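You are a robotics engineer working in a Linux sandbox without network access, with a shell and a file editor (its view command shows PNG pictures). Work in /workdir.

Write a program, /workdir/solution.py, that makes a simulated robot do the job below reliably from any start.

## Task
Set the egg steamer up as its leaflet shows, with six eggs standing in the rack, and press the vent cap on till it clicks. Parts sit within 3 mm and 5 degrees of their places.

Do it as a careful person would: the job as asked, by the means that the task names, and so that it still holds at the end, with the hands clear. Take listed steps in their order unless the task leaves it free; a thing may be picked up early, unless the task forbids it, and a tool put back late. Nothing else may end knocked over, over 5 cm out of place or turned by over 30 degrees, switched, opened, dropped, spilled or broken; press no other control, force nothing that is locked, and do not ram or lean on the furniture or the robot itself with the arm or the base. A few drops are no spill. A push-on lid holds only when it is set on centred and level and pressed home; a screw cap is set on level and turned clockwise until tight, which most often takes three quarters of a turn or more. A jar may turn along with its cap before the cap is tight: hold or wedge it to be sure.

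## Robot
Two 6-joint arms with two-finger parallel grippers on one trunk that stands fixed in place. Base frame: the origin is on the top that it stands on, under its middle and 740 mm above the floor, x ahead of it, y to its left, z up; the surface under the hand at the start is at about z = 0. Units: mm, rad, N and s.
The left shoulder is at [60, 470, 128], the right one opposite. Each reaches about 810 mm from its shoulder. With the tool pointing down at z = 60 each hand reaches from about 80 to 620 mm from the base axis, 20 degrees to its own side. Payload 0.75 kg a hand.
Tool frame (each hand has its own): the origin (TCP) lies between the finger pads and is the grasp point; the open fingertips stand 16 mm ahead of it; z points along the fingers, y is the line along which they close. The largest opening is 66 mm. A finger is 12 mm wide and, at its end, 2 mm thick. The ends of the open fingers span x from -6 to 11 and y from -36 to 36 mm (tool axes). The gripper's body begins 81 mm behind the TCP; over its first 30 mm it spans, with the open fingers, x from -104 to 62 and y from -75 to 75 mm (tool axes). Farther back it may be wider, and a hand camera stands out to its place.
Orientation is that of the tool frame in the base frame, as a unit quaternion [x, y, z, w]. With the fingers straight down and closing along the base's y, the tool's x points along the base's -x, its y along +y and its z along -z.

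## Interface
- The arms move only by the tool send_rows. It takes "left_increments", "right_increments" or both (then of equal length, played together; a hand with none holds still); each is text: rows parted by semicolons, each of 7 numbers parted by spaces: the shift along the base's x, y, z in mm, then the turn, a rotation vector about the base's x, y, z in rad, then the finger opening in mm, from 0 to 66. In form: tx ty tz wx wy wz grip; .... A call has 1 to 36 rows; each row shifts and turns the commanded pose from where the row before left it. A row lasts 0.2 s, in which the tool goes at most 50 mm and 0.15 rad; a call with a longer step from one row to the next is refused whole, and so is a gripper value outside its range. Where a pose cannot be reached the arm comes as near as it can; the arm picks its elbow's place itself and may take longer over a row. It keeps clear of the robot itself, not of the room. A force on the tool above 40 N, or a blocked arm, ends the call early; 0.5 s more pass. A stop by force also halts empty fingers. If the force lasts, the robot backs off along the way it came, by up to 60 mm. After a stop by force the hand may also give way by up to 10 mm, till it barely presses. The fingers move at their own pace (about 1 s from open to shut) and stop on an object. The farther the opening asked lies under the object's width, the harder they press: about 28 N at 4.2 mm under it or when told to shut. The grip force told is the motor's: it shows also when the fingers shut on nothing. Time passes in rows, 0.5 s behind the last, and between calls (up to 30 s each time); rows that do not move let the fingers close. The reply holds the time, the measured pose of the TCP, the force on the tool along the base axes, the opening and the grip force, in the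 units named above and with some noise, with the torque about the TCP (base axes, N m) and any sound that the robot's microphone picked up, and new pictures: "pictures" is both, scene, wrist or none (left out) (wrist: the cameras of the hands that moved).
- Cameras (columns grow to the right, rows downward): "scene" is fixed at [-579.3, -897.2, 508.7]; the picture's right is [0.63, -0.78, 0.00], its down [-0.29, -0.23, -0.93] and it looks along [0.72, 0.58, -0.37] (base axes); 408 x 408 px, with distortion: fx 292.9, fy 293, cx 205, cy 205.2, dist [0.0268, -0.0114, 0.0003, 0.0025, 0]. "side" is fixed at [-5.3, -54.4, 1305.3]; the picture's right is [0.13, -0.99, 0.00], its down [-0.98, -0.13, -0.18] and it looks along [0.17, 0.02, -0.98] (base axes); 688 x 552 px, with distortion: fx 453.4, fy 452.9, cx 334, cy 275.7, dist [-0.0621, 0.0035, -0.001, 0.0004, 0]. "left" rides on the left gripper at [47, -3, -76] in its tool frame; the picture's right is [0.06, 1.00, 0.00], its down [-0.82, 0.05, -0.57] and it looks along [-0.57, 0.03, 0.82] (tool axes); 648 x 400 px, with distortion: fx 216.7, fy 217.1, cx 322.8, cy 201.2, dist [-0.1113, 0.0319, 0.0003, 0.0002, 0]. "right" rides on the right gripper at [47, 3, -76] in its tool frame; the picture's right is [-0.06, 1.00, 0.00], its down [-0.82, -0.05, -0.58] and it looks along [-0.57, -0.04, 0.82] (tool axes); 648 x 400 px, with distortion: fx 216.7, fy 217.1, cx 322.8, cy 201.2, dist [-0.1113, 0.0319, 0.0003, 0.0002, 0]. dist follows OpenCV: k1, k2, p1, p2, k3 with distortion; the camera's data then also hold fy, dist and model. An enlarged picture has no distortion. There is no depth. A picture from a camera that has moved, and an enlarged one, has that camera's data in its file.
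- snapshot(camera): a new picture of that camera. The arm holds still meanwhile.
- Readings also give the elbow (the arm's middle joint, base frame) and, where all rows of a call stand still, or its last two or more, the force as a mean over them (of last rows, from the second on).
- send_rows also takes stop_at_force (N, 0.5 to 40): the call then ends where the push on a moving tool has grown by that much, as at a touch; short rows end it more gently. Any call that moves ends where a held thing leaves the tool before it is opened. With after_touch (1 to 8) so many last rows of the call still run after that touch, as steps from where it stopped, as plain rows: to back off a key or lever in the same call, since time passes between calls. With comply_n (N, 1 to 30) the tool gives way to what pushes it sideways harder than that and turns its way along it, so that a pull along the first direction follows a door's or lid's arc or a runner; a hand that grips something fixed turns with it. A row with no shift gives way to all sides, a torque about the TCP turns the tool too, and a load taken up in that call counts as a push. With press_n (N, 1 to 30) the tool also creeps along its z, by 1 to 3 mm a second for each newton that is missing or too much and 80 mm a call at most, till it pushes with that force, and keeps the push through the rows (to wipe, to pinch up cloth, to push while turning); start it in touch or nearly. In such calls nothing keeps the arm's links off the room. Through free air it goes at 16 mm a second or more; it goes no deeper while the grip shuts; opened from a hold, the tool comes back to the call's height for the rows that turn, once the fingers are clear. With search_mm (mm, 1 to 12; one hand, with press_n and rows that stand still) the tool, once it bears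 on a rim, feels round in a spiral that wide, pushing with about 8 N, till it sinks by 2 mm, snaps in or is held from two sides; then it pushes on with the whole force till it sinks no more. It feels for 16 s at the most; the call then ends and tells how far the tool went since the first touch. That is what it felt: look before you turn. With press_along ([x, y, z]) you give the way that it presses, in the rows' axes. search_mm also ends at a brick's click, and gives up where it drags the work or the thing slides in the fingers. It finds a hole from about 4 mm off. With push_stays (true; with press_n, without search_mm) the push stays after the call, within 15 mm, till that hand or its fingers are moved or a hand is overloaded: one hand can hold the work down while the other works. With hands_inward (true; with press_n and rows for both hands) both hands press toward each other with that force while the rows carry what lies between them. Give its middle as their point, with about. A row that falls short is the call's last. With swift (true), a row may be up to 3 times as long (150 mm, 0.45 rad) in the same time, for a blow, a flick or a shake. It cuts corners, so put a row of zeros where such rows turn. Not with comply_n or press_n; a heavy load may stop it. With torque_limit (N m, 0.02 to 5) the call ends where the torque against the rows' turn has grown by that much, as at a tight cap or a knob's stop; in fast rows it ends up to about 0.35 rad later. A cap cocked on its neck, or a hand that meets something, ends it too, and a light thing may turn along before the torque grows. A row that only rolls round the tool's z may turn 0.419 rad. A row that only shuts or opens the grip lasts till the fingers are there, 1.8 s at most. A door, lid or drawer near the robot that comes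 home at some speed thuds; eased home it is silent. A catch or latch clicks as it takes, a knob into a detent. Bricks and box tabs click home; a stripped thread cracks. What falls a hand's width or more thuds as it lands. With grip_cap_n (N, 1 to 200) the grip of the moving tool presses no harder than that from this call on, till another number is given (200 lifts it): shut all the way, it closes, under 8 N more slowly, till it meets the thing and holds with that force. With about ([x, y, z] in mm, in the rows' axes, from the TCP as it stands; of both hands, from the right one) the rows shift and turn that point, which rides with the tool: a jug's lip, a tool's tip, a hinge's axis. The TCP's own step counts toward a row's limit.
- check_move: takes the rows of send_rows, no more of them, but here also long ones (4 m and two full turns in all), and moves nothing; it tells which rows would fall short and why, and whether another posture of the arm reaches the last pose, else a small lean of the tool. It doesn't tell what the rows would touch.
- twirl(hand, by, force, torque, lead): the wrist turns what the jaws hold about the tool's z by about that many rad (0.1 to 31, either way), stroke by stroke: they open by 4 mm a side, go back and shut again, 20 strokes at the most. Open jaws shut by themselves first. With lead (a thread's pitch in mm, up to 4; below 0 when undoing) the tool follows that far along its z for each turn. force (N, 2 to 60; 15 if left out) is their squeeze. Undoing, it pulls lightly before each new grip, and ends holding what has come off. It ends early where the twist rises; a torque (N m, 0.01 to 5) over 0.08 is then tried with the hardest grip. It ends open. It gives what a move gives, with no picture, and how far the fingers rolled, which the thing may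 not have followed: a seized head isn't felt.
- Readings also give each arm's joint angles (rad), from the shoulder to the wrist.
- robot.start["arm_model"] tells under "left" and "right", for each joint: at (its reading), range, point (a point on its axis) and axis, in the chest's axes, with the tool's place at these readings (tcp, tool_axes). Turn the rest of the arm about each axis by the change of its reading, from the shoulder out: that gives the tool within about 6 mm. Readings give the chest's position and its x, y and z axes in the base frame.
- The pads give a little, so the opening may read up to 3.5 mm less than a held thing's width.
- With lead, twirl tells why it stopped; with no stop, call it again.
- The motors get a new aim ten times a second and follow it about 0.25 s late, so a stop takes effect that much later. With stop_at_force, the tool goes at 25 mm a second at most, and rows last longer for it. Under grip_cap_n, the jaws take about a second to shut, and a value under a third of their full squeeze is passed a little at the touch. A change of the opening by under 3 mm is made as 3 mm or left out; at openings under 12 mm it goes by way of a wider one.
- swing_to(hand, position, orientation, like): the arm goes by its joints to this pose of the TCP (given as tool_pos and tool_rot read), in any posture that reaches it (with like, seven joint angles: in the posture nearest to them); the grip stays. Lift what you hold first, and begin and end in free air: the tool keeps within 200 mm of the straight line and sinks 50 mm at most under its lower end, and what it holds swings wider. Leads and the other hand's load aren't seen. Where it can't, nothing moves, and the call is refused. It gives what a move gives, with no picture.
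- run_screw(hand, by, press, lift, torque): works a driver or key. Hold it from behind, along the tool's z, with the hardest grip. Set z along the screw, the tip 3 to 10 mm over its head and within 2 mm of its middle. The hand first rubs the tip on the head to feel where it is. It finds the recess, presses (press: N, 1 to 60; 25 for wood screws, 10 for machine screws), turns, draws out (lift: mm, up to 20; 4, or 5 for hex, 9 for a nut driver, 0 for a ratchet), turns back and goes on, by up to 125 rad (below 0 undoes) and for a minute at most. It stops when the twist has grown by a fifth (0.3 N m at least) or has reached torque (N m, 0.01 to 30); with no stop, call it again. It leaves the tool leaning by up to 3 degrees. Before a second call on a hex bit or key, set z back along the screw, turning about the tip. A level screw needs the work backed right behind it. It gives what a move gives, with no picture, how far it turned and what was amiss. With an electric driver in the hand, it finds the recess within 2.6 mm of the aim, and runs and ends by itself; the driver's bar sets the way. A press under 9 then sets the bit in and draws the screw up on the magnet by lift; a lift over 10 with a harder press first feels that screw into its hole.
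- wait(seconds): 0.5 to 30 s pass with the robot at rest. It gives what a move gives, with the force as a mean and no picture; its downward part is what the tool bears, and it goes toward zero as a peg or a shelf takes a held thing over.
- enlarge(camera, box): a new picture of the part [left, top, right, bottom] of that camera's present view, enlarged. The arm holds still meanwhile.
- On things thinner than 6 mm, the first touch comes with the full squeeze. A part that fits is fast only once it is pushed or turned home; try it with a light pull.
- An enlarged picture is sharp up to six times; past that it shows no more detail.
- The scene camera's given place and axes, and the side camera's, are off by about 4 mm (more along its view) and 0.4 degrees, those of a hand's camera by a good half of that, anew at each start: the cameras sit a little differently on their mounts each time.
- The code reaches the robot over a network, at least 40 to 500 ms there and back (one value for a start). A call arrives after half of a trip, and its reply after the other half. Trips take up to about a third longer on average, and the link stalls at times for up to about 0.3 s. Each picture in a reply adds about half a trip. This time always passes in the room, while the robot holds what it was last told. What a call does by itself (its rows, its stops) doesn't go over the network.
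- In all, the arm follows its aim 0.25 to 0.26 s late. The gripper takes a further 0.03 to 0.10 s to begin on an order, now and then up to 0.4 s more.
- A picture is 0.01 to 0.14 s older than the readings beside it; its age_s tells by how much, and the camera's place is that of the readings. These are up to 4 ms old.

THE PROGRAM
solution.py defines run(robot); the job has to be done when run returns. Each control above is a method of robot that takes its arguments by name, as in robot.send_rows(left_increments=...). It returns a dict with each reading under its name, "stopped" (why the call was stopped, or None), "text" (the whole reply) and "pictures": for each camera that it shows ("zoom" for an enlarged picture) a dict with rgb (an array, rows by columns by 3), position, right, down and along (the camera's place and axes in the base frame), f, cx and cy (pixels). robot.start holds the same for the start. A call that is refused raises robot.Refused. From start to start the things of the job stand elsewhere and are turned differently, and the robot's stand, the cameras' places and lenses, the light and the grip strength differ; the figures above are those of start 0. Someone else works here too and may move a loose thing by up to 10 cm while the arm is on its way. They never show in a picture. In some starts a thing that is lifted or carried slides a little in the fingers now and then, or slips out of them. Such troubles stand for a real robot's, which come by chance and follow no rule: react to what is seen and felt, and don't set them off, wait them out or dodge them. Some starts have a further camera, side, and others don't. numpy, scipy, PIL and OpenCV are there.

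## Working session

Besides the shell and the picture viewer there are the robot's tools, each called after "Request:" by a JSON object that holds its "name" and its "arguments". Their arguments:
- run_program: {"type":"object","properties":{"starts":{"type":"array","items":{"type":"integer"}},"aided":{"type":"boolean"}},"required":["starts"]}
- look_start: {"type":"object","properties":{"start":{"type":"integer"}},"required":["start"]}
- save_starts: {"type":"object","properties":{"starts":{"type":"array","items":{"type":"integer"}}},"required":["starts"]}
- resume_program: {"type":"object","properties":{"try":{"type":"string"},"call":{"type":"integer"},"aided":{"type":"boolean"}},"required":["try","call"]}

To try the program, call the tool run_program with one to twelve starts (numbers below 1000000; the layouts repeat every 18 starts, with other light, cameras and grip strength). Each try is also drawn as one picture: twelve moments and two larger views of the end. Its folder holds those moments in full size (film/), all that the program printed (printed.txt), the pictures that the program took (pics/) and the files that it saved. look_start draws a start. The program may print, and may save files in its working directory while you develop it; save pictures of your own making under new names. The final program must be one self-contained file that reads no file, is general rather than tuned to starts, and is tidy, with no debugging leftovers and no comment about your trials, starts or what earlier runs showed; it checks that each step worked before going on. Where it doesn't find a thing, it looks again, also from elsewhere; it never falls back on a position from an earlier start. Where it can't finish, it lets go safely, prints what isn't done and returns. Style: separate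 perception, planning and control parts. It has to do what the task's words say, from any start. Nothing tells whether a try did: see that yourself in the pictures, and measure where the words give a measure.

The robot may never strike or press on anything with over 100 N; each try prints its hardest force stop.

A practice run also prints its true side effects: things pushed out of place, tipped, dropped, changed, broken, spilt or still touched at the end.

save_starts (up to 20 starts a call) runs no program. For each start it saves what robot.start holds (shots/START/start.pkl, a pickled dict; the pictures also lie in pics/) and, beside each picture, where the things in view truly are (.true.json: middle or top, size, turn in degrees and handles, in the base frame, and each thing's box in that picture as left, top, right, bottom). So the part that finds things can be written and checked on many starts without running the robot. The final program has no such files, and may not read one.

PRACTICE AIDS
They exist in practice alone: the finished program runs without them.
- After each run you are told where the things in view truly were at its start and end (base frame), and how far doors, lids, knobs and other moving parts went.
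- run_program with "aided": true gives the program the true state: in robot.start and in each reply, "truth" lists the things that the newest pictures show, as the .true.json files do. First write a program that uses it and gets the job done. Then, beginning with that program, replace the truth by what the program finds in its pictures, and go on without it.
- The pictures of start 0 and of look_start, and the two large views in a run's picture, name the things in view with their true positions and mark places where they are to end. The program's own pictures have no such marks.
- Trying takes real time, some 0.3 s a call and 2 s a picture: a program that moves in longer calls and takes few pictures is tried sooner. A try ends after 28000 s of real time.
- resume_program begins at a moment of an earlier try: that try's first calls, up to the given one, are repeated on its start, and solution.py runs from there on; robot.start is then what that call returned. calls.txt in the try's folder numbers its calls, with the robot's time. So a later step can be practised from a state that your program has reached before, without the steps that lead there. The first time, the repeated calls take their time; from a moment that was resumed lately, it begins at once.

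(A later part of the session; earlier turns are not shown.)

```bash
cd /workdir && wc -l src/* dev/hook.py
```

```text
  113 src/00_geometry.py
  283 src/10_models.py
  195 src/20_fitting.py
  129 src/22_finding.py
  283 src/25_world.py
  189 src/30_eyes.py
  321 src/40_planning.py
  134 src/50_control.py
  372 src/60_job.py
   95 dev/hook.py
 2114 total
```

```bash
cd /workdir && cat src/00_geometry.py src/10_models.py
```

```text
"""Set the egg steamer up as its leaflet shows.

Order of work: water dish, egg rack, six eggs, clear collar, upper tier, two
omelette cups, lid, vent cap (pressed on until it clicks).

The file has five parts:
  models      shapes of the steamer's parts, of the hand and of the arm
  perception  finds parts in pictures and fits their edges; one Kalman filter
              holds their poses together with the errors of arms and cameras
  planning    chooses hand, grasp and path, free of collisions
  control     moves the soft arms to within a millimetre and works the fingers
  job         picks, places and checks each part, and recovers from mishaps

Lengths are in mm, angles in rad. A pose is a 4 x 4 matrix. A twist is a shift
and a rotation vector, six numbers, taken about a stated point.
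"""
import contextlib
import itertools
from collections import Counter
from dataclasses import dataclass

import cv2
import numpy as np
from scipy.spatial.transform import Rotation

UP = np.array([0.0, 0.0, 1.0])


def pose(rotation=None, origin=(0, 0, 0)):
    out = np.eye(4)
    if rotation is not None:
        out[:3, :3] = rotation
    out[:3, 3] = origin
    return out


def inverse(frame):
    back = frame[:3, :3].T
    return pose(back, -back @ frame[:3, 3])


def apply(frame, points):
    return np.asarray(points) @ frame[:3, :3].T + frame[:3, 3]


def turn(vector):
    return cv2.Rodrigues(np.array(vector, float))[0]


def turn_y(angle):
    c, s = np.cos(angle), np.sin(angle)
    return np.array([[c, 0, s], [0, 1, 0], [-s, 0, c]])


def turn_z(angle):
    c, s = np.cos(angle), np.sin(angle)
    return np.array([[c, -s, 0], [s, c, 0], [0, 0, 1]])


def nudged(frame, twist):
    """The frame moved by a twist about its own origin, in its parent's axes."""
    return pose(turn(twist[3:]) @ frame[:3, :3], frame[:3, 3] + twist[:3])


def shifted(frame, shift):
    return pose(frame[:3, :3], frame[:3, 3] + shift)


def twist_between(start, end):
    spin = Rotation.from_matrix(end[:3, :3] @ start[:3, :3].T).as_rotvec()
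    return np.r_[end[:3, 3] - start[:3, 3], spin]


def lever(about, point):
    """Matrix that restates a twist about one point as a twist about another."""
    x, y, z = np.asarray(point, float) - about
    out = np.eye(6)
    out[:3, 3:] = [[0, z, -y], [-z, 0, x], [y, -x, 0]]
    return out


def in_parent_axes(frame):
    """Matrix that restates a twist in the frame's axes in those of its parent."""
    return np.kron(np.eye(2), frame[:3, :3])


def spread(across, up, tilt, yaw):
    """Covariance of a twist from its standard deviations."""
    return np.diag(np.square([across, across, up, tilt, tilt, yaw]))


def unit(vectors):
    return vectors / (np.linalg.norm(vectors, axis=-1, keepdims=True) + 1e-12)


def wrapped(angle, period=2 * np.pi):
    return (angle + period / 2) % period - period / 2


def heading(frame):
    return np.arctan2(frame[1, 0], frame[0, 0])


def lean(frame):
    """Angle between the frame's z axis and the vertical."""
    return np.arccos(np.clip(frame[2, 2], -1, 1))


def distance(a, b):
    """Horizontal distance between two poses."""
    return np.hypot(*(a[:2, 3] - b[:2, 3]))


# =============================================================================
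# Models
# =============================================================================

STACK_CORE = (64.0, 34.0)   # all the stacked parts are offsets of this rectangle


def ring(radius, z, core=(0, 0), at=(0, 0), step=3.0):
    """Points and tangents (n x 6) of a level outline, `radius` outside a rectangle."""
    points, normals = [], []
    for quarter, signs in enumerate(((1, 1), (-1, 1), (-1, -1), (1, -1))):
        count = max(4, int(radius * np.pi / 2 / step))
        angles = (quarter + (np.arange(count) + 0.5) / count) * np.pi / 2
        outward = np.c_[np.cos(angles), np.sin(angles)]
        corner = np.multiply(signs, core)
        points.append(corner + radius * outward)
        normals.append(outward)
        side = turn_z((quarter + 1) * np.pi / 2)[:2, :2]
        along = np.arange(step / 2, 2 * core[quarter % 2], step)
        points.append(corner + radius * side[:, 0] + along[:, None] * side[:, 1])
        normals.append(np.tile(side[:, 0], (len(along), 1)))
    points, normals = np.vstack(points) + at, np.vstack(normals)
    zeros = np.zeros(len(points))
    return np.c_[points, zeros + z, -normals[:, 1], normals[:, 0], zeros]


def rim(radius, z):
    return ring(radius, z, STACK_CORE, step=4.0)


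def line(start, end, step=1.5):
    """Points and tangents (n x 6) of a straight edge."""
    start, span = np.array(start, float), np.subtract(end, start)
    count = max(2, int(np.linalg.norm(span) / step))
    points = start + (np.arange(count)[:, None] + 0.5) / count * span
    return np.c_[points, np.tile(unit(span), (count, 1))]


class Solid:
    """A profile of (offset, height) corners swept round a rectangle or an axis."""

    CELL, BORDER = 0.25, 25.0

    def __init__(self, profile, core=(0, 0), holes=(), clear=False):
        self.profile = np.array(profile, float)
        self.core, self.holes, self.clear = core, holes, clear
        self.low = self.profile.min(0) - self.BORDER
        self.high = self.profile.max(0) + self.BORDER
        cells = np.ceil((self.high - self.low) / self.CELL).astype(int) + 1
        inside = np.zeros(cells[::-1], np.uint8)
        corners = np.round((self.profile - self.low) / self.CELL).astype(np.int32)
        cv2.fillPoly(inside, [corners], 1)
        outward, inward = (cv2.distanceTransform(mask, cv2.DIST_L2, 5)
                           for mask in (1 - inside, inside))
        self.field = (outward - inward) * self.CELL

    def clearance(self, points):
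        """Signed distance of points from the surface, below zero inside."""
        x = np.abs(points[..., 0]) - self.core[0]
        y = np.abs(points[..., 1]) - self.core[1]
        offset = np.hypot(np.maximum(x, 0), np.maximum(y, 0))
        u = np.clip(offset, self.low[0], self.high[0])
        v = np.clip(points[..., 2], self.low[1], self.high[1])
        gap = self.field[((v - self.low[1]) / self.CELL + 0.5).astype(int),
                         ((u - self.low[0]) / self.CELL + 0.5).astype(int)]
        gap = gap + np.hypot(offset - u, points[..., 2] - v)
        for hole_x, hole_y, radius in self.holes:
            gap = np.maximum(gap, radius - np.hypot(points[..., 0] - hole_x,
                                                    points[..., 1] - hole_y))
        return gap


def block(radius, bottom, top, **rest):
    return Solid([(-9, bottom), (radius, bottom), (radius, top), (-9, top)], **rest)


def lathe_outline(profile, eye):
    """Silhouette (n x 6) of a turned surface as seen from `eye`."""
    middle = (profile[1:] + profile[:-1]) / 2
    slope = unit(np.diff(profile, axis=0))
    angles = np.linspace(0, 2 * np.pi, 72, endpoint=False)
    outward = np.c_[np.cos(angles), np.sin(angles), np.zeros(len(angles))]
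    points = middle[:, None, :1] * outward + middle[:, None, 1:] * UP
    normals = slope[:, None, 1:] * outward - slope[:, None, :1] * UP
    facing = ((eye - points) * normals).sum(-1)
    found = []
    for axis in (0, 1):
        following = np.roll(facing, -1, axis)
        crossing = facing * following < 0
        if axis == 0:
            crossing[-1] = False
        share = (facing[crossing] / (facing - following)[crossing])[:, None]
        point, normal = (a[crossing] + share * (np.roll(a, -1, axis) - a)[crossing]
                         for a in (points, normals))
        found.append(np.c_[point, unit(np.cross(normal, point - eye))])
    return np.vstack(found)


class Kind:
    """Shape and look of one sort of part, in its own frame with z up."""

    def __init__(self, name, solids, edges=(), lathes=(), count=1):
        self.name, self.solids, self.count = name, solids, count
        self.edges = np.vstack(edges) if edges else np.zeros((0, 6))
        self.lathes = [np.array(profile, float) for profile in lathes]
        self.round = solids[0].core == (0, 0)
        self.skin = np.vstack([ring(max(radius, 1), z, solid.core, step=14)[:, :3]
                               for solid in solids for radius, z in self._corners(solid)])
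        self.bottom, self.top = self.skin[:, 2].min(), self.skin[:, 2].max()
        self.radius = np.hypot(*self.skin[:, :2].T).max()
        self.half_size = self.skin[:, :2].max(0)

    @staticmethod
    def _corners(solid):
        return solid.profile[::max(1, len(solid.profile) // 8)]

    def outline(self, eye):
        """All edges (n x 6) that may show from `eye`, hidden ones included."""
        return np.vstack([self.edges] + [lathe_outline(p, eye) for p in self.lathes])

    def clearance(self, points, opaque_only=False):
        gaps = [s.clearance(points) for s in self.solids if not (opaque_only and s.clear)]
        return np.min(gaps, 0) if gaps else np.full(points.shape[:-1], np.inf)


def egg_profile():
    angles = np.linspace(-np.pi / 2, np.pi / 2, 37)
    return np.c_[21.5 * np.cos(angles), np.where(angles < 0, 25.5, 30.5) * np.sin(angles)]


def wall(radius, bottom, top):
    return np.linspace((radius, bottom), (radius, top), int(top - bottom))


RACK_HOLES = [(x, y) for x in (0, -59, 59) for y in (-29, 29)]
TIER_HOLES = [(-50, 0), (50, 0)]

BASE = Kind(
    "steamer base",
    [Solid([(-9, 0), (43, 0), (43, 47), (40.5, 51), (36.3, 51), (33.75, 46.5), (33.75, 43),
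            (23.7, 43), (22, 40), (22, 20), (-9, 20)], STACK_CORE)],
    [rim(40.5, 51), rim(36.3, 51), rim(23.7, 43), ring(20.3, 20.3, (49.7, 19.7))])
DISH = Kind(
    "water dish",
    [Solid([(-9, 0), (16, 0), (20.5, 19), (18.3, 19), (14.2, 2), (-9, 2)], STACK_CORE)],
    [rim(20.5, 19), rim(18.3, 19), rim(14.2, 2.2)])
RACK = Kind(
    "egg rack",
    [block(29, 0, 3, core=STACK_CORE, holes=[(x, y, 18.7) for x, y in RACK_HOLES]),
     block(2.5, 3, 34, core=(22.5, 0))],
    [rim(29, 3)] + [ring(18.7, 3, at=hole) for hole in RACK_HOLES])
COLLAR = Kind(
    "clear collar",
    [Solid([(30, 0), (32.8, 0), (32.8, 60), (30, 60)], STACK_CORE, clear=True),
     Solid([(32.8, 54.5), (35.3, 54.5), (35.3, 60), (32.8, 60)], STACK_CORE)],
    [rim(35.3, 60), rim(32.8, 60), rim(32.8, 54.5), rim(35.3, 54.5)])
TIER = Kind(
    "upper tier",
    [Solid([(-9, 0), (29, 0), (29, 5), (37.5, 5), (37.5, 15), (35.7, 15), (33.6, 12),
            (33.6, 8), (-9, 8)], STACK_CORE, holes=[(x, y, 25) for x, y in TIER_HOLES]),
     block(2.5, 8, 35, core=(0, 22.5))],
    [rim(37.5, 15)] + [ring(25, 8, at=hole) for hole in TIER_HOLES]
    + [ring(3.8, 8, at=(x, y)) for x in (-16, 16) for y in (-46, 46)])
LID = Kind(
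    "lid",
    [Solid([(30, 0), (33, 0), (33, 24), (18, 38), (-9, 38), (-9, 35), (17, 35), (30, 23)],
           STACK_CORE, clear=True),
     Solid([(-9, 38), (17, 38), (16, 53.7), (8, 53.7), (8, 59), (6, 63), (-9, 63)])],
    [rim(33, 23.8), rim(18, 38), ring(16, 53.7, step=1.5), ring(17, 38, step=1.5),
     ring(4, 63, step=1.0)])
EGG = Kind("egg", [Solid(egg_profile())], lathes=[egg_profile()], count=6)
CUP = Kind(
    "omelette cup",
    [Solid([(-9, 0), (22, 0), (24, 8), (28, 8), (28, 26), (25.3, 26), (20, 3), (-9, 3)])],
    [ring(28, 26, step=2), ring(25.3, 26, step=2)], [wall(28, 10, 25)], count=2)
CAP = Kind(
    "vent cap", [block(15, 0, 16)], [ring(14.3, 16, step=1.5), ring(15, 0.5, step=1.5)],
    [wall(15, 1, 15)])
PARTS = (BASE, DISH, RACK, EGG, COLLAR, TIER, CUP, LID, CAP)

FINGERTIP = np.array([3.0, 0.0, 16.0])      # midway between the fingertips, in the tool frame


def finger_corners(side, opening, back):
    """Corners of a finger's section, `back` behind its tip, in the tool frame."""
    inner, outer = 0.07 * back, min(2.15 + 0.39 * back, 27)
    return np.array([(x, side * (opening / 2 + y), FINGERTIP[2] - back)
                     for x in (8.2 + 0.214 * back, -1.7 - 0.302 * back) for y in (inner, outer)])


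def finger_edges(opening):
    """The fingertips' silhouette (n x 6) in the hand's own camera."""
    edges = []
    for side in (-1, 1):
        tip, root = (finger_corners(side, opening, back) for back in (0, 35))
        edges += [line(tip[1], root[1]), line(tip[2], root[2]), line(tip[0], tip[2], 0.5)[:-5]]
    return np.vstack(edges)


def finger_hulls(opening):
    """Corners of convex pieces that together cover both fingers."""
    hulls = []
    for side in (-1, 1):
        hulls.append(np.vstack([finger_corners(side, opening, back) for back in (0, 55)]))
        hulls.append(np.array([(x, side * (opening / 2 + y), z) for y in (3, 28)
                               for x, z in ((-20, -39), (20, -39), (28, -48), (31, -56),
                                            (24, -76), (-20, -90))]))
    return hulls


def hand_skin(opening):
    """Points on the fingers and the gripper's body, in the tool frame."""
    points = []
    for side, back in itertools.product((-1, 1), (0, 4, 8, 13, 19, 26, 35, 45, 57, 70, 85)):
        corners = finger_corners(side, opening, back)
        points += [corners, (corners[:2] + corners[2:]) / 2]
    boxes = (((-25, 0, 25), np.linspace(-75, 75, 7), (-81, -110)),      # rail
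             ((45, 62), (-10, 10), (-72, -95)),                         # hand camera
             ((-60, -82, -104), (-25, 0, 25), (-95, -140)),             # camera bracket
             ((-35, 35), (-35, 35), (-150, -200)))                      # wrist
    return np.vstack(points + [list(itertools.product(*box)) for box in boxes])


class Linkage:
    """Kinematics of one arm: waist, shoulder, elbow, forearm roll, pitch, tool roll.

    The angles are those of a z-y-y-z-y-z chain that points straight up at zero.
    """

    def __init__(self, start, hand):
        model = start["arm_model"][hand]
        moving = [0, 1, 3, 4, 5, 6]
        chest = np.round(start["chest position"])
        points = np.array(model["point"])[moving] + chest
        self.start_tool = pose(Rotation.from_matrix(np.transpose(model["tool_axes"])).as_matrix(),
                               model["tcp"] + chest)
        self.shoulder = points[1]
        chain = [points[1], points[2], points[4], self.start_tool[:3, 3]]
        self.lengths = np.linalg.norm(np.diff(chain, axis=0), axis=1)
        self.limits = np.array(model["range"])[moving]
        bias = self.solve(self.start_tool) - np.array(model["at"])[moving]
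        self.limits[[1, 2, 4]] += bias[[1, 2, 4], None]

    def frames(self, q):
        """The tool's pose, the joints' axes and a point on each."""
        rotation, point, axes, points = np.eye(3), self.shoulder, [], []
        links = (0, self.lengths[0], self.lengths[1], 0, 0, self.lengths[2])
        for angle, rolls, link in zip(q, (True, False, False, True, False, True), links):
            axes.append(rotation[:, 2 if rolls else 1])
            points.append(point)
            rotation = rotation @ (turn_z(angle) if rolls else turn_y(angle))
            point = point + link * rotation[:, 2]
        return pose(rotation, point), np.array(axes), np.array(points)

    def tool(self, q):
        return self.frames(q)[0]

    def jacobian(self, q):
        """Twist about the tool's origin for a unit turn of each joint."""
        tool, axes, points = self.frames(q)
        return np.vstack([np.cross(axes, tool[:3, 3] - points).T, axes.T])

    def solve(self, tool):
        """Joint angles for a tool pose; out of reach, the arm is stretched toward it."""
        upper, fore, hand = self.lengths
        x, y, z = tool[:3, 3] - hand * tool[:3, 2] - self.shoulder
        reach = np.hypot(x, y)
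        cosine = (reach ** 2 + z ** 2 - upper ** 2 - fore ** 2) / (2 * upper * fore)
        elbow = np.arccos(np.clip(cosine, -1, 1))
        waist = np.arctan2(y, x)
        shoulder = np.arctan2(reach, z) - np.arctan2(fore * np.sin(elbow),
                                                     upper + fore * np.cos(elbow))
        wrist = (turn_z(waist) @ turn_y(shoulder + elbow)).T @ tool[:3, :3]
        return np.array([waist, shoulder, elbow, np.arctan2(wrist[1, 2], wrist[0, 2]),
                         np.arccos(np.clip(wrist[2, 2], -1, 1)),
                         np.arctan2(wrist[2, 1], -wrist[2, 0])])

    def margin(self, q):
        """How far a posture is from the joints' limits and from singular postures."""
        return min((q - self.limits[:, 0]).min(), (self.limits[:, 1] - q).min(),
                   q[2] - 0.2, q[4] - 0.25, 1.9 - abs(q[3]))
```

```bash
cd /workdir && cat src/50_control.py src/60_job.py
```

```text
# =============================================================================
# Control
# =============================================================================

class Mishap(Exception):
    """A step went wrong in a way that another try may mend."""


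class Hand:
    """Moves one arm by joint angles, making up for the friction in its joints.

    A joint stays put until its command has crossed a dead band, so each aim lies
    half that band beyond the goal; `bias` is what else parts command and reading.
    """

    def __init__(self, robot, world, name):
        self.robot, self.world, self.name = robot, world, name
        self.arm = world.arms[name]
        self.linkage = self.arm.linkage
        self.command, self.bias = self.arm.q.copy(), np.zeros(6)
        self.opening, self.clicks = 66.0, 0

    def read(self, reply):
        reading = pose(Rotation.from_quat(reply[self.name + "_tool_rot"]).as_matrix(),
                       reply[self.name + "_tool_pos"])
        self.world.arm_moved(self.name, self.linkage.solve(reading))
        self.arm.opening = reply[self.name + "_width"]
        self.clicks += "click" in reply["text"].lower()

    @staticmethod
    def dead_band(q):
        """Half the dead band of each joint; the shoulder's grows with its load."""
        load = abs(np.sin(q[1]) + 0.7 * np.sin(q[1] + q[2]))
        return 1e-3 * np.array([1.8, 6.0 + 6.0 * load, 5.3, 3.0, 3.0, 2.5])

    def send(self, commands, **options):
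        """Play one row for each joint command; a call that is stopped is a mishap."""
        poses = [self.linkage.tool(q) for q in [self.command] + list(commands)]
        rows = [" ".join("%.5f" % value for value in (*twist_between(a, b), self.opening))
                for a, b in zip(poses, poses[1:])]
        for first in range(0, len(rows), 36):
            options[self.name + "_increments"] = ";".join(rows[first:first + 36])
            try:
                reply = self.robot.send_rows(**options)
            except self.robot.Refused as refusal:
                raise Mishap("a move of the %s hand was refused: %s" % (self.name, refusal))
            self.read(reply)
            self.command = np.array(commands[:first + 36][-1])
            if reply["stopped"]:
                self.command, self.bias = self.arm.q.copy(), np.zeros(6)
                raise Mishap("the %s hand was stopped: %s" % (self.name, reply["stopped"]))

    def _paced(self, commands, pace):
        """Rows along a path of joint commands, easing in and out; pace in mm a row."""
        corners = [self.command] + list(commands)
        path = np.vstack([np.linspace(a, b, 12, endpoint=False)
                          for a, b in zip(corners, corners[1:])] + corners[-1:])
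        poses = [self.linkage.tool(q) for q in path]
        steps = np.array([twist_between(a, b) for a, b in zip(poses, poses[1:])])
        sizes = np.maximum(np.linalg.norm(steps[:, :3], axis=1) / pace,
                           np.linalg.norm(steps[:, 3:], axis=1) / min(0.13, pace / 200))
        along = np.r_[0, np.cumsum(sizes + 1e-9)]
        if along[-1] < 0.4:
            return path[-1:]
        speeds = np.r_[0.4, np.ones(int(np.ceil(max(0, along[-1] - 1.1)))), 0.55, 0.15]
        marks = np.cumsum(speeds) / speeds.sum() * along[-1]
        return np.transpose([np.interp(marks, along, joint) for joint in path.T])

    def _drive(self, path, pace):
        """Go through joint readings, and learn from where the joints come to rest."""
        last, aims, sense = self.arm.q, [], np.zeros(6)
        for q in path:
            moving = np.abs(q - last) > 0.0008
            sense = np.where(moving, np.sign(q - last), sense)
            aims.append(np.where(sense != 0, q + self.bias + sense * self.dead_band(q),
                                 self.command))
            last = np.where(moving, q, last)
        self.send(self._paced(aims, pace))
        slack = self.command - self.arm.q - sense * self.dead_band(self.arm.q)
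        self.bias += 0.7 * np.clip(slack - self.bias, -0.008, 0.008) * (sense != 0)

    def follow(self, tools, pace):
        """Go through true tool poses."""
        self._drive([self.arm.solve(tool) for tool in tools], pace)

    def straight(self, goal, pace=15.0):
        """Go to a true tool pose along a straight line."""
        start = self.arm.tool()
        way = twist_between(start, goal)
        shares = np.linspace(0, 1, 2 + int(np.linalg.norm(way[:3]) / 20))[1:]
        self.follow([nudged(start, share * way) for share in shares], pace)

    def settle(self, goal, across, up, tries, pace=15.0, point=(0, 0, 0), radius=30.0):
        """Go to a pose, and correct until a body of this `radius` round `point` (tool frame)
        is within `across` and `up` of its place. Returns the error that is left, in units
        of those limits."""
        weights = np.array([1, 1, across / up, 0, 0, 0.7 * radius]) / across
        weights[3:5] = radius / up
        for number in range(tries + 1):
            tool = self.arm.tool()
            scaled = weights[:, None] * lever(tool[:3, 3], apply(tool, point))
            error = scaled @ twist_between(tool, goal)
            left = max(np.hypot(*error[:2]), *np.abs(error[2:]))
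            if left < 1 or number == tries:
                return left
            if np.linalg.norm(goal[:3, 3] - tool[:3, 3]) > 12:
                self.straight(goal, pace)
            else:
                self._drive([self.arm.q + self._trim(scaled, error)], pace)

    def _trim(self, scaled, error):
        """The turns of as few joints as will do to take out a small weighted error."""
        slopes = scaled @ self.linkage.jacobian(self.arm.q)
        free = np.ones(6, bool)
        for _ in range(6):
            turns = np.zeros(6)
            used = slopes[:, free]
            turns[free] = np.linalg.solve(used.T @ used + 40.0 ** 2 * np.eye(free.sum()), used.T @ error)
            least = np.argmin(np.where(free, np.abs(turns), np.inf))
            if abs(turns[least]) > 0.0012 or free.sum() == 1:
                break
            free[least] = False
        return turns

    def set_fingers(self, opening, force=200):
        self.opening = opening
        self.send([self.command], grip_cap_n=force)

    def press(self, force):
        """Push straight down with a force for some seconds, then ease off."""
        self.send([self.command] * 15, press_n=force, press_along=[0, 0, -1])
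        self.command, self.bias = self.arm.q.copy(), np.zeros(6)


# =============================================================================
# The job
# =============================================================================

class GiveUp(Exception):
    """The job cannot be finished."""


@dataclass(frozen=True)
class Step:
    """One part to be set on another, at a spot in that one's frame."""
    kind: Kind
    support: Kind
    spot: tuple
    tolerance: float = 1.8      # a part that sits farther off is taken up and set again


STEPS = (
    Step(DISH, BASE, (0, 0, 21.3), 2.4),
    Step(RACK, BASE, (0, 0, 43.0), 0.9),    # the collar has to fit round it
    *(Step(EGG, RACK, (*hole, 15.6), 2.4) for hole in RACK_HOLES),
    Step(COLLAR, BASE, (0, 0, 43.0)),
    Step(TIER, COLLAR, (0, 0, 53.5)),
    *(Step(CUP, TIER, (*hole, 3.5), 2.2) for hole in TIER_HOLES),
    Step(LID, TIER, (0, 0, 11.0)),
    Step(CAP, LID, (0, 0, 54.5), 2.2),
)


class Arms:
    """Lets one hand at a time, `hand`, work over the table while the other is parked."""

    def __init__(self, robot, world, planner):
        self.world, self.planner = world, planner
        self.hands = {name: Hand(robot, world, name) for name in world.arms}
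        self.out = list(self.hands.values())
        self.hand = self.out[0]

    def travel(self, goal):
        self.hand.follow(self.planner.route(self.hand.name, goal), 30 if self.world.held() else 44)

    def view(self, point, height, yaw=0.0, tilt=0.0):
        self.travel(self.planner.viewpoint(self.hand.name, point, height, yaw, tilt))

    def withdraw(self):
        """Rise from among the parts with empty fingers, and let them open on the next move."""
        tool = self.hand.arm.tool()
        self.hand.straight(self.planner.raised(self.hand.name, tool, 45), 12)
        self.hand.opening = 66.0

    def park(self, but=None):
        for hand in [hand for hand in self.out if hand.name != but]:
            self.hand = hand
            self.travel(self.planner.parking(hand.name))
            self.out.remove(hand)

    def use(self, name):
        self.park(but=name)
        self.hand = self.hands[name]
        self.out = [self.hand]
        return self.hand


class Search:
    """Looks round for parts, from the likeliest place to everywhere."""

    SCORES = (0.55, 0.45)       # what counts as found, in the first round and in the last

    def __init__(self, world, eyes, planner, arms):
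        self.world, self.eyes, self.planner, self.arms = world, eyes, planner, arms
        self.lead = None        # where something was last seen
        self.calibrated = set()

    def _view(self, hand, point, height, yaw=0.0, tilt=0.0):
        self.arms.use(hand)
        self.arms.view(point, height, yaw, tilt)
        picture = self.eyes.snapshot(hand)
        self.eyes.take_bearings(picture)
        return picture

    def _pictures(self, height):
        """One set of pictures after the other, which in the end cover the table."""
        lead, self.lead = self.lead, None
        if lead is not None:
            yield [self._view(self.arms.hand.name, lead * (1, 1, 0), 300 + height)]
        self.arms.park()
        yield self.eyes.overview()
        for hand, point in self.planner.scan_points(np.zeros(3) if lead is None else lead):
            yield [self._view(hand, point, 370)]

    def calibrate(self, hand):
        """Learn an arm's errors, once, by looking at the large parts from several postures."""
        if hand in self.calibrated:
            return
        side = np.sign(self.world.arms[hand].linkage.shoulder[1])
        large = [thing.pose()[:3, 3] for thing in self.world.things if not thing.kind.round]
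        middle = np.mean(large, 0) * (1, 1, 0) + (0, 130 * side, 0)
        for height, yaw, tilt in ((340, 0.0, 0.35), (300, 1.1 * side, 0.1), (290, -0.9 * side, 0.2)):
            self._view(hand, middle, height, yaw, tilt)
        self.calibrated.add(hand)

    def survey(self):
        """Look until every part has been seen or the whole table has been looked at."""
        for pictures in self._pictures(0):
            self.eyes.discover(pictures, self.SCORES[0])
            if all(len(self.world.all_of(kind)) == kind.count for kind in PARTS):
                return

    def loose(self, kind, height=0.0):
        """The loose parts of a kind; they are looked for on the table and at `height`."""
        for score in self.SCORES:
            pictures = self._pictures(height)
            while not self.world.loose(kind) and (batch := next(pictures, None)) is not None:
                self.eyes.discover(batch, score, {0.0, height})
        if not self.world.loose(kind):
            raise GiveUp("no %s was found" % kind.name)
        return self.world.loose(kind)

    def steamer(self):
        """Find the steamer again after it has been moved."""
        base = self.world.all_of(BASE)[0]
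        self.world.loosen(base, spread(8, 0, 0, 0.05))
        for score in self.SCORES:
            self.lead = base.pose()[:3, 3]
            if any(self.eyes.rediscover_steamer(pictures, score) for pictures in self._pictures(100)):
                return
        raise GiveUp("the steamer was not found again")

    def lose(self, thing):
        self.lead = thing.pose()[:3, 3]
        self.world.forget(thing)


class Job:
    """Works through the leaflet's steps, checking each and trying again where it failed."""

    MOST_TRIES = 9

    def __init__(self, robot):
        self.world = World(robot.start)
        self.eyes = Eyes(robot, self.world)
        self.planner = Planner(self.world, self.eyes.clutter)
        self.arms = Arms(robot, self.world, self.planner)
        self.search = Search(self.world, self.eyes, self.planner, self.arms)
        self.tries, self.placings = Counter(), Counter()
        self.surveyed = self.steamer_lost = self.clicked = False

    # ---- the state of the work

    def seat_of(self, step):
        return Seat(self.world.all_of(step.support)[0], pose(origin=step.spot))

    def open_steps(self):
        return [step for step in STEPS if not any(
            distance(thing.local, pose(origin=step.spot)) < 15 for thing in self.world.seated(step.kind))]

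    def sits_well(self, thing, step):
        """Whether a part is in its place; more is allowed the oftener it has been set."""
        local = inverse(self.seat_of(step).pose()) @ thing.pose()
        allowance = 0.3 * max(0, self.placings[step] - 1)
        skew = 0 if thing.kind.round else abs(wrapped(heading(local), np.pi))
        sideways = np.hypot(*local[:2, 3]) + 0.5 * skew * thing.kind.half_size[0]
        rocking = lean(local) * max(thing.kind.half_size[1], 20)
        return sideways < step.tolerance + allowance and max(abs(local[2, 3]), rocking) < 2.0 + allowance

    # ---- looking

    def sight_steamer(self, picture, support):
        """Measure the base and a part on it, as far as they show."""
        base = self.world.all_of(BASE)[0]
        found, missed = False, False
        for thing, doubt in {support: spread(1, 0.5, 0.005, 0.01), base: spread(4, 0, 0, 0.03)}.items():
            share = self.eyes.share_in_view(picture, thing)
            if share > 0.15:
                fit = self.eyes.update(picture, thing, doubt)
                found, missed = found or bool(fit), missed or (share > 0.45 and not fit)
        if missed and not found:
            self.steamer_lost = True
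            raise Mishap("the steamer is not where it was")

    def sight_load(self, thing, support=None):
        """Check that a part is still held, and measure it together with what it is to go on."""
        hand, grip = self.arms.hand, GRIPS[thing.kind]
        if not grip.fits(hand.arm.opening):
            raise Mishap("the %s is no longer held" % thing.kind.name)
        picture = self.eyes.look(hand.name, [thing, support or thing])
        self.world.loosen(thing, grip.doubt(thing.local, 0.4, 0.2 * grip.play))
        self.eyes.update(picture, thing, grip.doubt(thing.local, 4, 0.15))
        if support:
            self.sight_steamer(picture, support)

    def inspect(self, step):
        """Look at the parts of the kind just set. Those that sit badly count as loose again."""
        seat = self.seat_of(step)
        middle = seat.support.pose()[:3, 3] + (step.spot[2] + step.kind.top) * UP
        unseen = self.world.seated(step.kind)
        for yaw in (0.0, 1.2):
            self.arms.view(middle, middle[2] + 165, yaw)
            picture = self.eyes.look(self.arms.hand.name, unseen + self.world.all_of(BASE))
            self.sight_steamer(picture, seat.support)
            unseen = [thing for thing in unseen
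                      if not self.eyes.update(picture, thing, spread(6, 5, 0.08, 0.06))]
            if not unseen:
                break
        for thing in self.world.seated(step.kind):
            if thing in unseen:
                self.search.lose(thing)
            elif not any(self.sits_well(thing, other) for other in STEPS if other.kind is step.kind):
                self.world.restart(thing, thing.pose(), spread(1.5, 1, 0.01, 0.015))
        if step in self.open_steps():
            raise Mishap("the %s is not in its place" % step.kind.name)

    # ---- picking and placing

    def sight_loose(self, thing, first):
        """Look closely at a part that is about to be picked."""
        expected = thing.pose()
        picture = self.eyes.look(self.arms.hand.name, [thing])
        if first and thing.kind is EGG:
            self.eyes.check_stance(picture, thing)
        if not self.eyes.confirm(picture, thing):
            self.search.lose(thing)
            raise Mishap("the %s is not where it was seen" % thing.kind.name)
        if expected[:3, 2] @ thing.pose()[:3, 2] < 0.98:
            raise Mishap("the %s does not stand as was thought" % thing.kind.name)

    def pick(self, thing, plan):
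        hand, grip = self.arms.hand, GRIPS[thing.kind]
        afar = thing.pose() @ plan.grasp @ pose(origin=-90 * UP)
        self.arms.travel(self.planner.raised(hand.name, afar, 0))
        self.sight_loose(thing, first=True)
        hand.set_fingers(grip.approach)
        tool = thing.pose() @ plan.grasp
        height = thing.points()[:, 2].max() + 6 - apply(tool, FINGERTIP)[2]
        hand.settle(self.planner.raised(hand.name, tool, height), 2.5, 4, tries=2, pace=20)
        self.sight_loose(thing, first=False)
        self.planner.bad_grasps.append(tool)
        hand.settle(thing.pose() @ plan.grasp, 1.0, 1.2, tries=4)
        hand.set_fingers(0, grip.force)
        if not grip.fits(hand.arm.opening):
            hand.set_fingers(grip.approach)
            raise Mishap("the fingers did not close on the %s as they should" % thing.kind.name)
        self.planner.bad_grasps.pop()
        local = inverse(hand.arm.tool()) @ thing.pose()
        self.world.restart(thing, local, grip.doubt(local, 1.5, grip.play), holder=hand.arm)
        hand.straight(shifted(hand.arm.tool(), 35 * UP), 10)
        self.sight_load(thing)

    def lower(self, thing, seats):
        """Bring the held part down to one of the seats, and return that seat."""
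        hand = self.arms.hand

        def choose():
            chosen = self.planner.setting_down(hand.name, thing, seats)
            if not chosen:
                raise Mishap("the %s cannot be set down as it is held" % thing.kind.name)
            return chosen

        def goal(height):
            return shifted(seat.pose() @ inverse(thing.local), height * UP)

        def settle(height, across, up, tries, pace=15):
            hand.settle(goal(drop + height), across, up, tries, pace, thing.local[:3, 3],
                        max(60, thing.kind.radius))

        seat, drop = choose()
        self.arms.travel(self.planner.raised(hand.name, goal(68), 0))
        self.sight_load(thing, seat.support)
        settle(16, 2.0, 3.0, tries=2)
        self.sight_load(thing, seat.support)
        settle(7, 0.6, 2.0, tries=4)
        self.sight_load(thing, seat.support)
        settle(7, 0.5, 2.0, tries=3)
        settle(0, 0.6, 1.0, tries=3, pace=6)
        return seat

    def release(self, thing, seat):
        self.arms.hand.set_fingers(GRIPS[thing.kind].release)
        doubt = spread(1.5, 1, min(0.03, 1 / thing.kind.half_size[1]), 0.015)
        self.world.restart(thing, seat.local, doubt, support=seat.support)
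        self.world.loosen(self.world.all_of(BASE)[0], spread(0.2, 0, 0, 0.001))
        self.arms.withdraw()

    def press_cap(self):
        """Press the cap down, harder each time, until it clicks."""
        hand = self.arms.hand
        for force in (12, 20, 30):
            if not hand.clicks:
                hand.press(force)
        self.clicked = bool(hand.clicks)

    def put_aside(self, thing):
        """Free the hand after a mishap: put the part on the table, if it is still held."""
        hand = self.arms.hand
        if GRIPS[thing.kind].fits(hand.arm.opening):
            self.release(thing, self.lower(thing, self.planner.free_spots(thing, {hand.name})))
        else:
            self.search.lose(thing)
            self.arms.withdraw()

    # ---- the steps

    def advance(self, step):
        """Bring a part to its place, or to where the other hand can take it there."""
        seat = self.seat_of(step)
        things = self.search.loose(step.kind, seat.pose()[2, 3] + step.kind.bottom)
        thing, plan = self.planner.next_move(things, seat, self.arms.hand.name)
        if not plan:
            self.search.lose(things[0])
            raise Mishap("no way was found to take the " + step.kind.name)
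        self.search.calibrate(plan.hand)
        hand = self.arms.use(plan.hand)
        self.pick(thing, plan)
        hand.clicks = 0
        seat = self.lower(thing, [plan.seat])
        if seat.support and step.kind is CAP:
            self.press_cap()
        self.release(thing, seat)
        if seat.support:
            self.placings[step] += 1
            self.inspect(step)

    def attempt(self, step):
        """Do whatever is needed next on the way to a step."""
        if not self.surveyed:
            self.search.survey()
            self.search.loose(BASE)
            self.surveyed = True
        if self.world.held():
            self.put_aside(self.world.held())
        if self.steamer_lost:
            self.search.steamer()
            self.steamer_lost = False
        self.advance(step)

    def work(self):
        for hand in self.world.arms:
            self.world.sight_fingers(self.eyes.lenses[hand])
        while self.open_steps():
            step = self.open_steps()[0]
            self.tries[step] += 1
            if self.tries[step] > self.MOST_TRIES:
                raise GiveUp("the %s could not be set in its place" % step.kind.name)
            try:
                self.attempt(step)
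            except Mishap as mishap:
                print("Trying again, as %s." % mishap)
                if not self.world.held():
                    with contextlib.suppress(Mishap):
                        self.arms.withdraw()
        if not self.clicked:
            raise GiveUp("the vent cap was not heard to click")

    def leave(self):
        """Put down whatever is held and take the hands away."""
        for _ in range(3):
            with contextlib.suppress(Mishap):
                if self.world.held():
                    self.put_aside(self.world.held())
                self.arms.park()
                return


def run(robot):
    job = Job(robot)
    try:
        job.work()
        print("The steamer is set up and its vent cap has clicked.")
    except GiveUp as reason:
        missing = [step.kind.name for step in job.open_steps()] or ["the click of the vent cap"]
        print("Stopped, as %s. Not done: %s." % (reason, ", ".join(missing)))
    job.leave()
```

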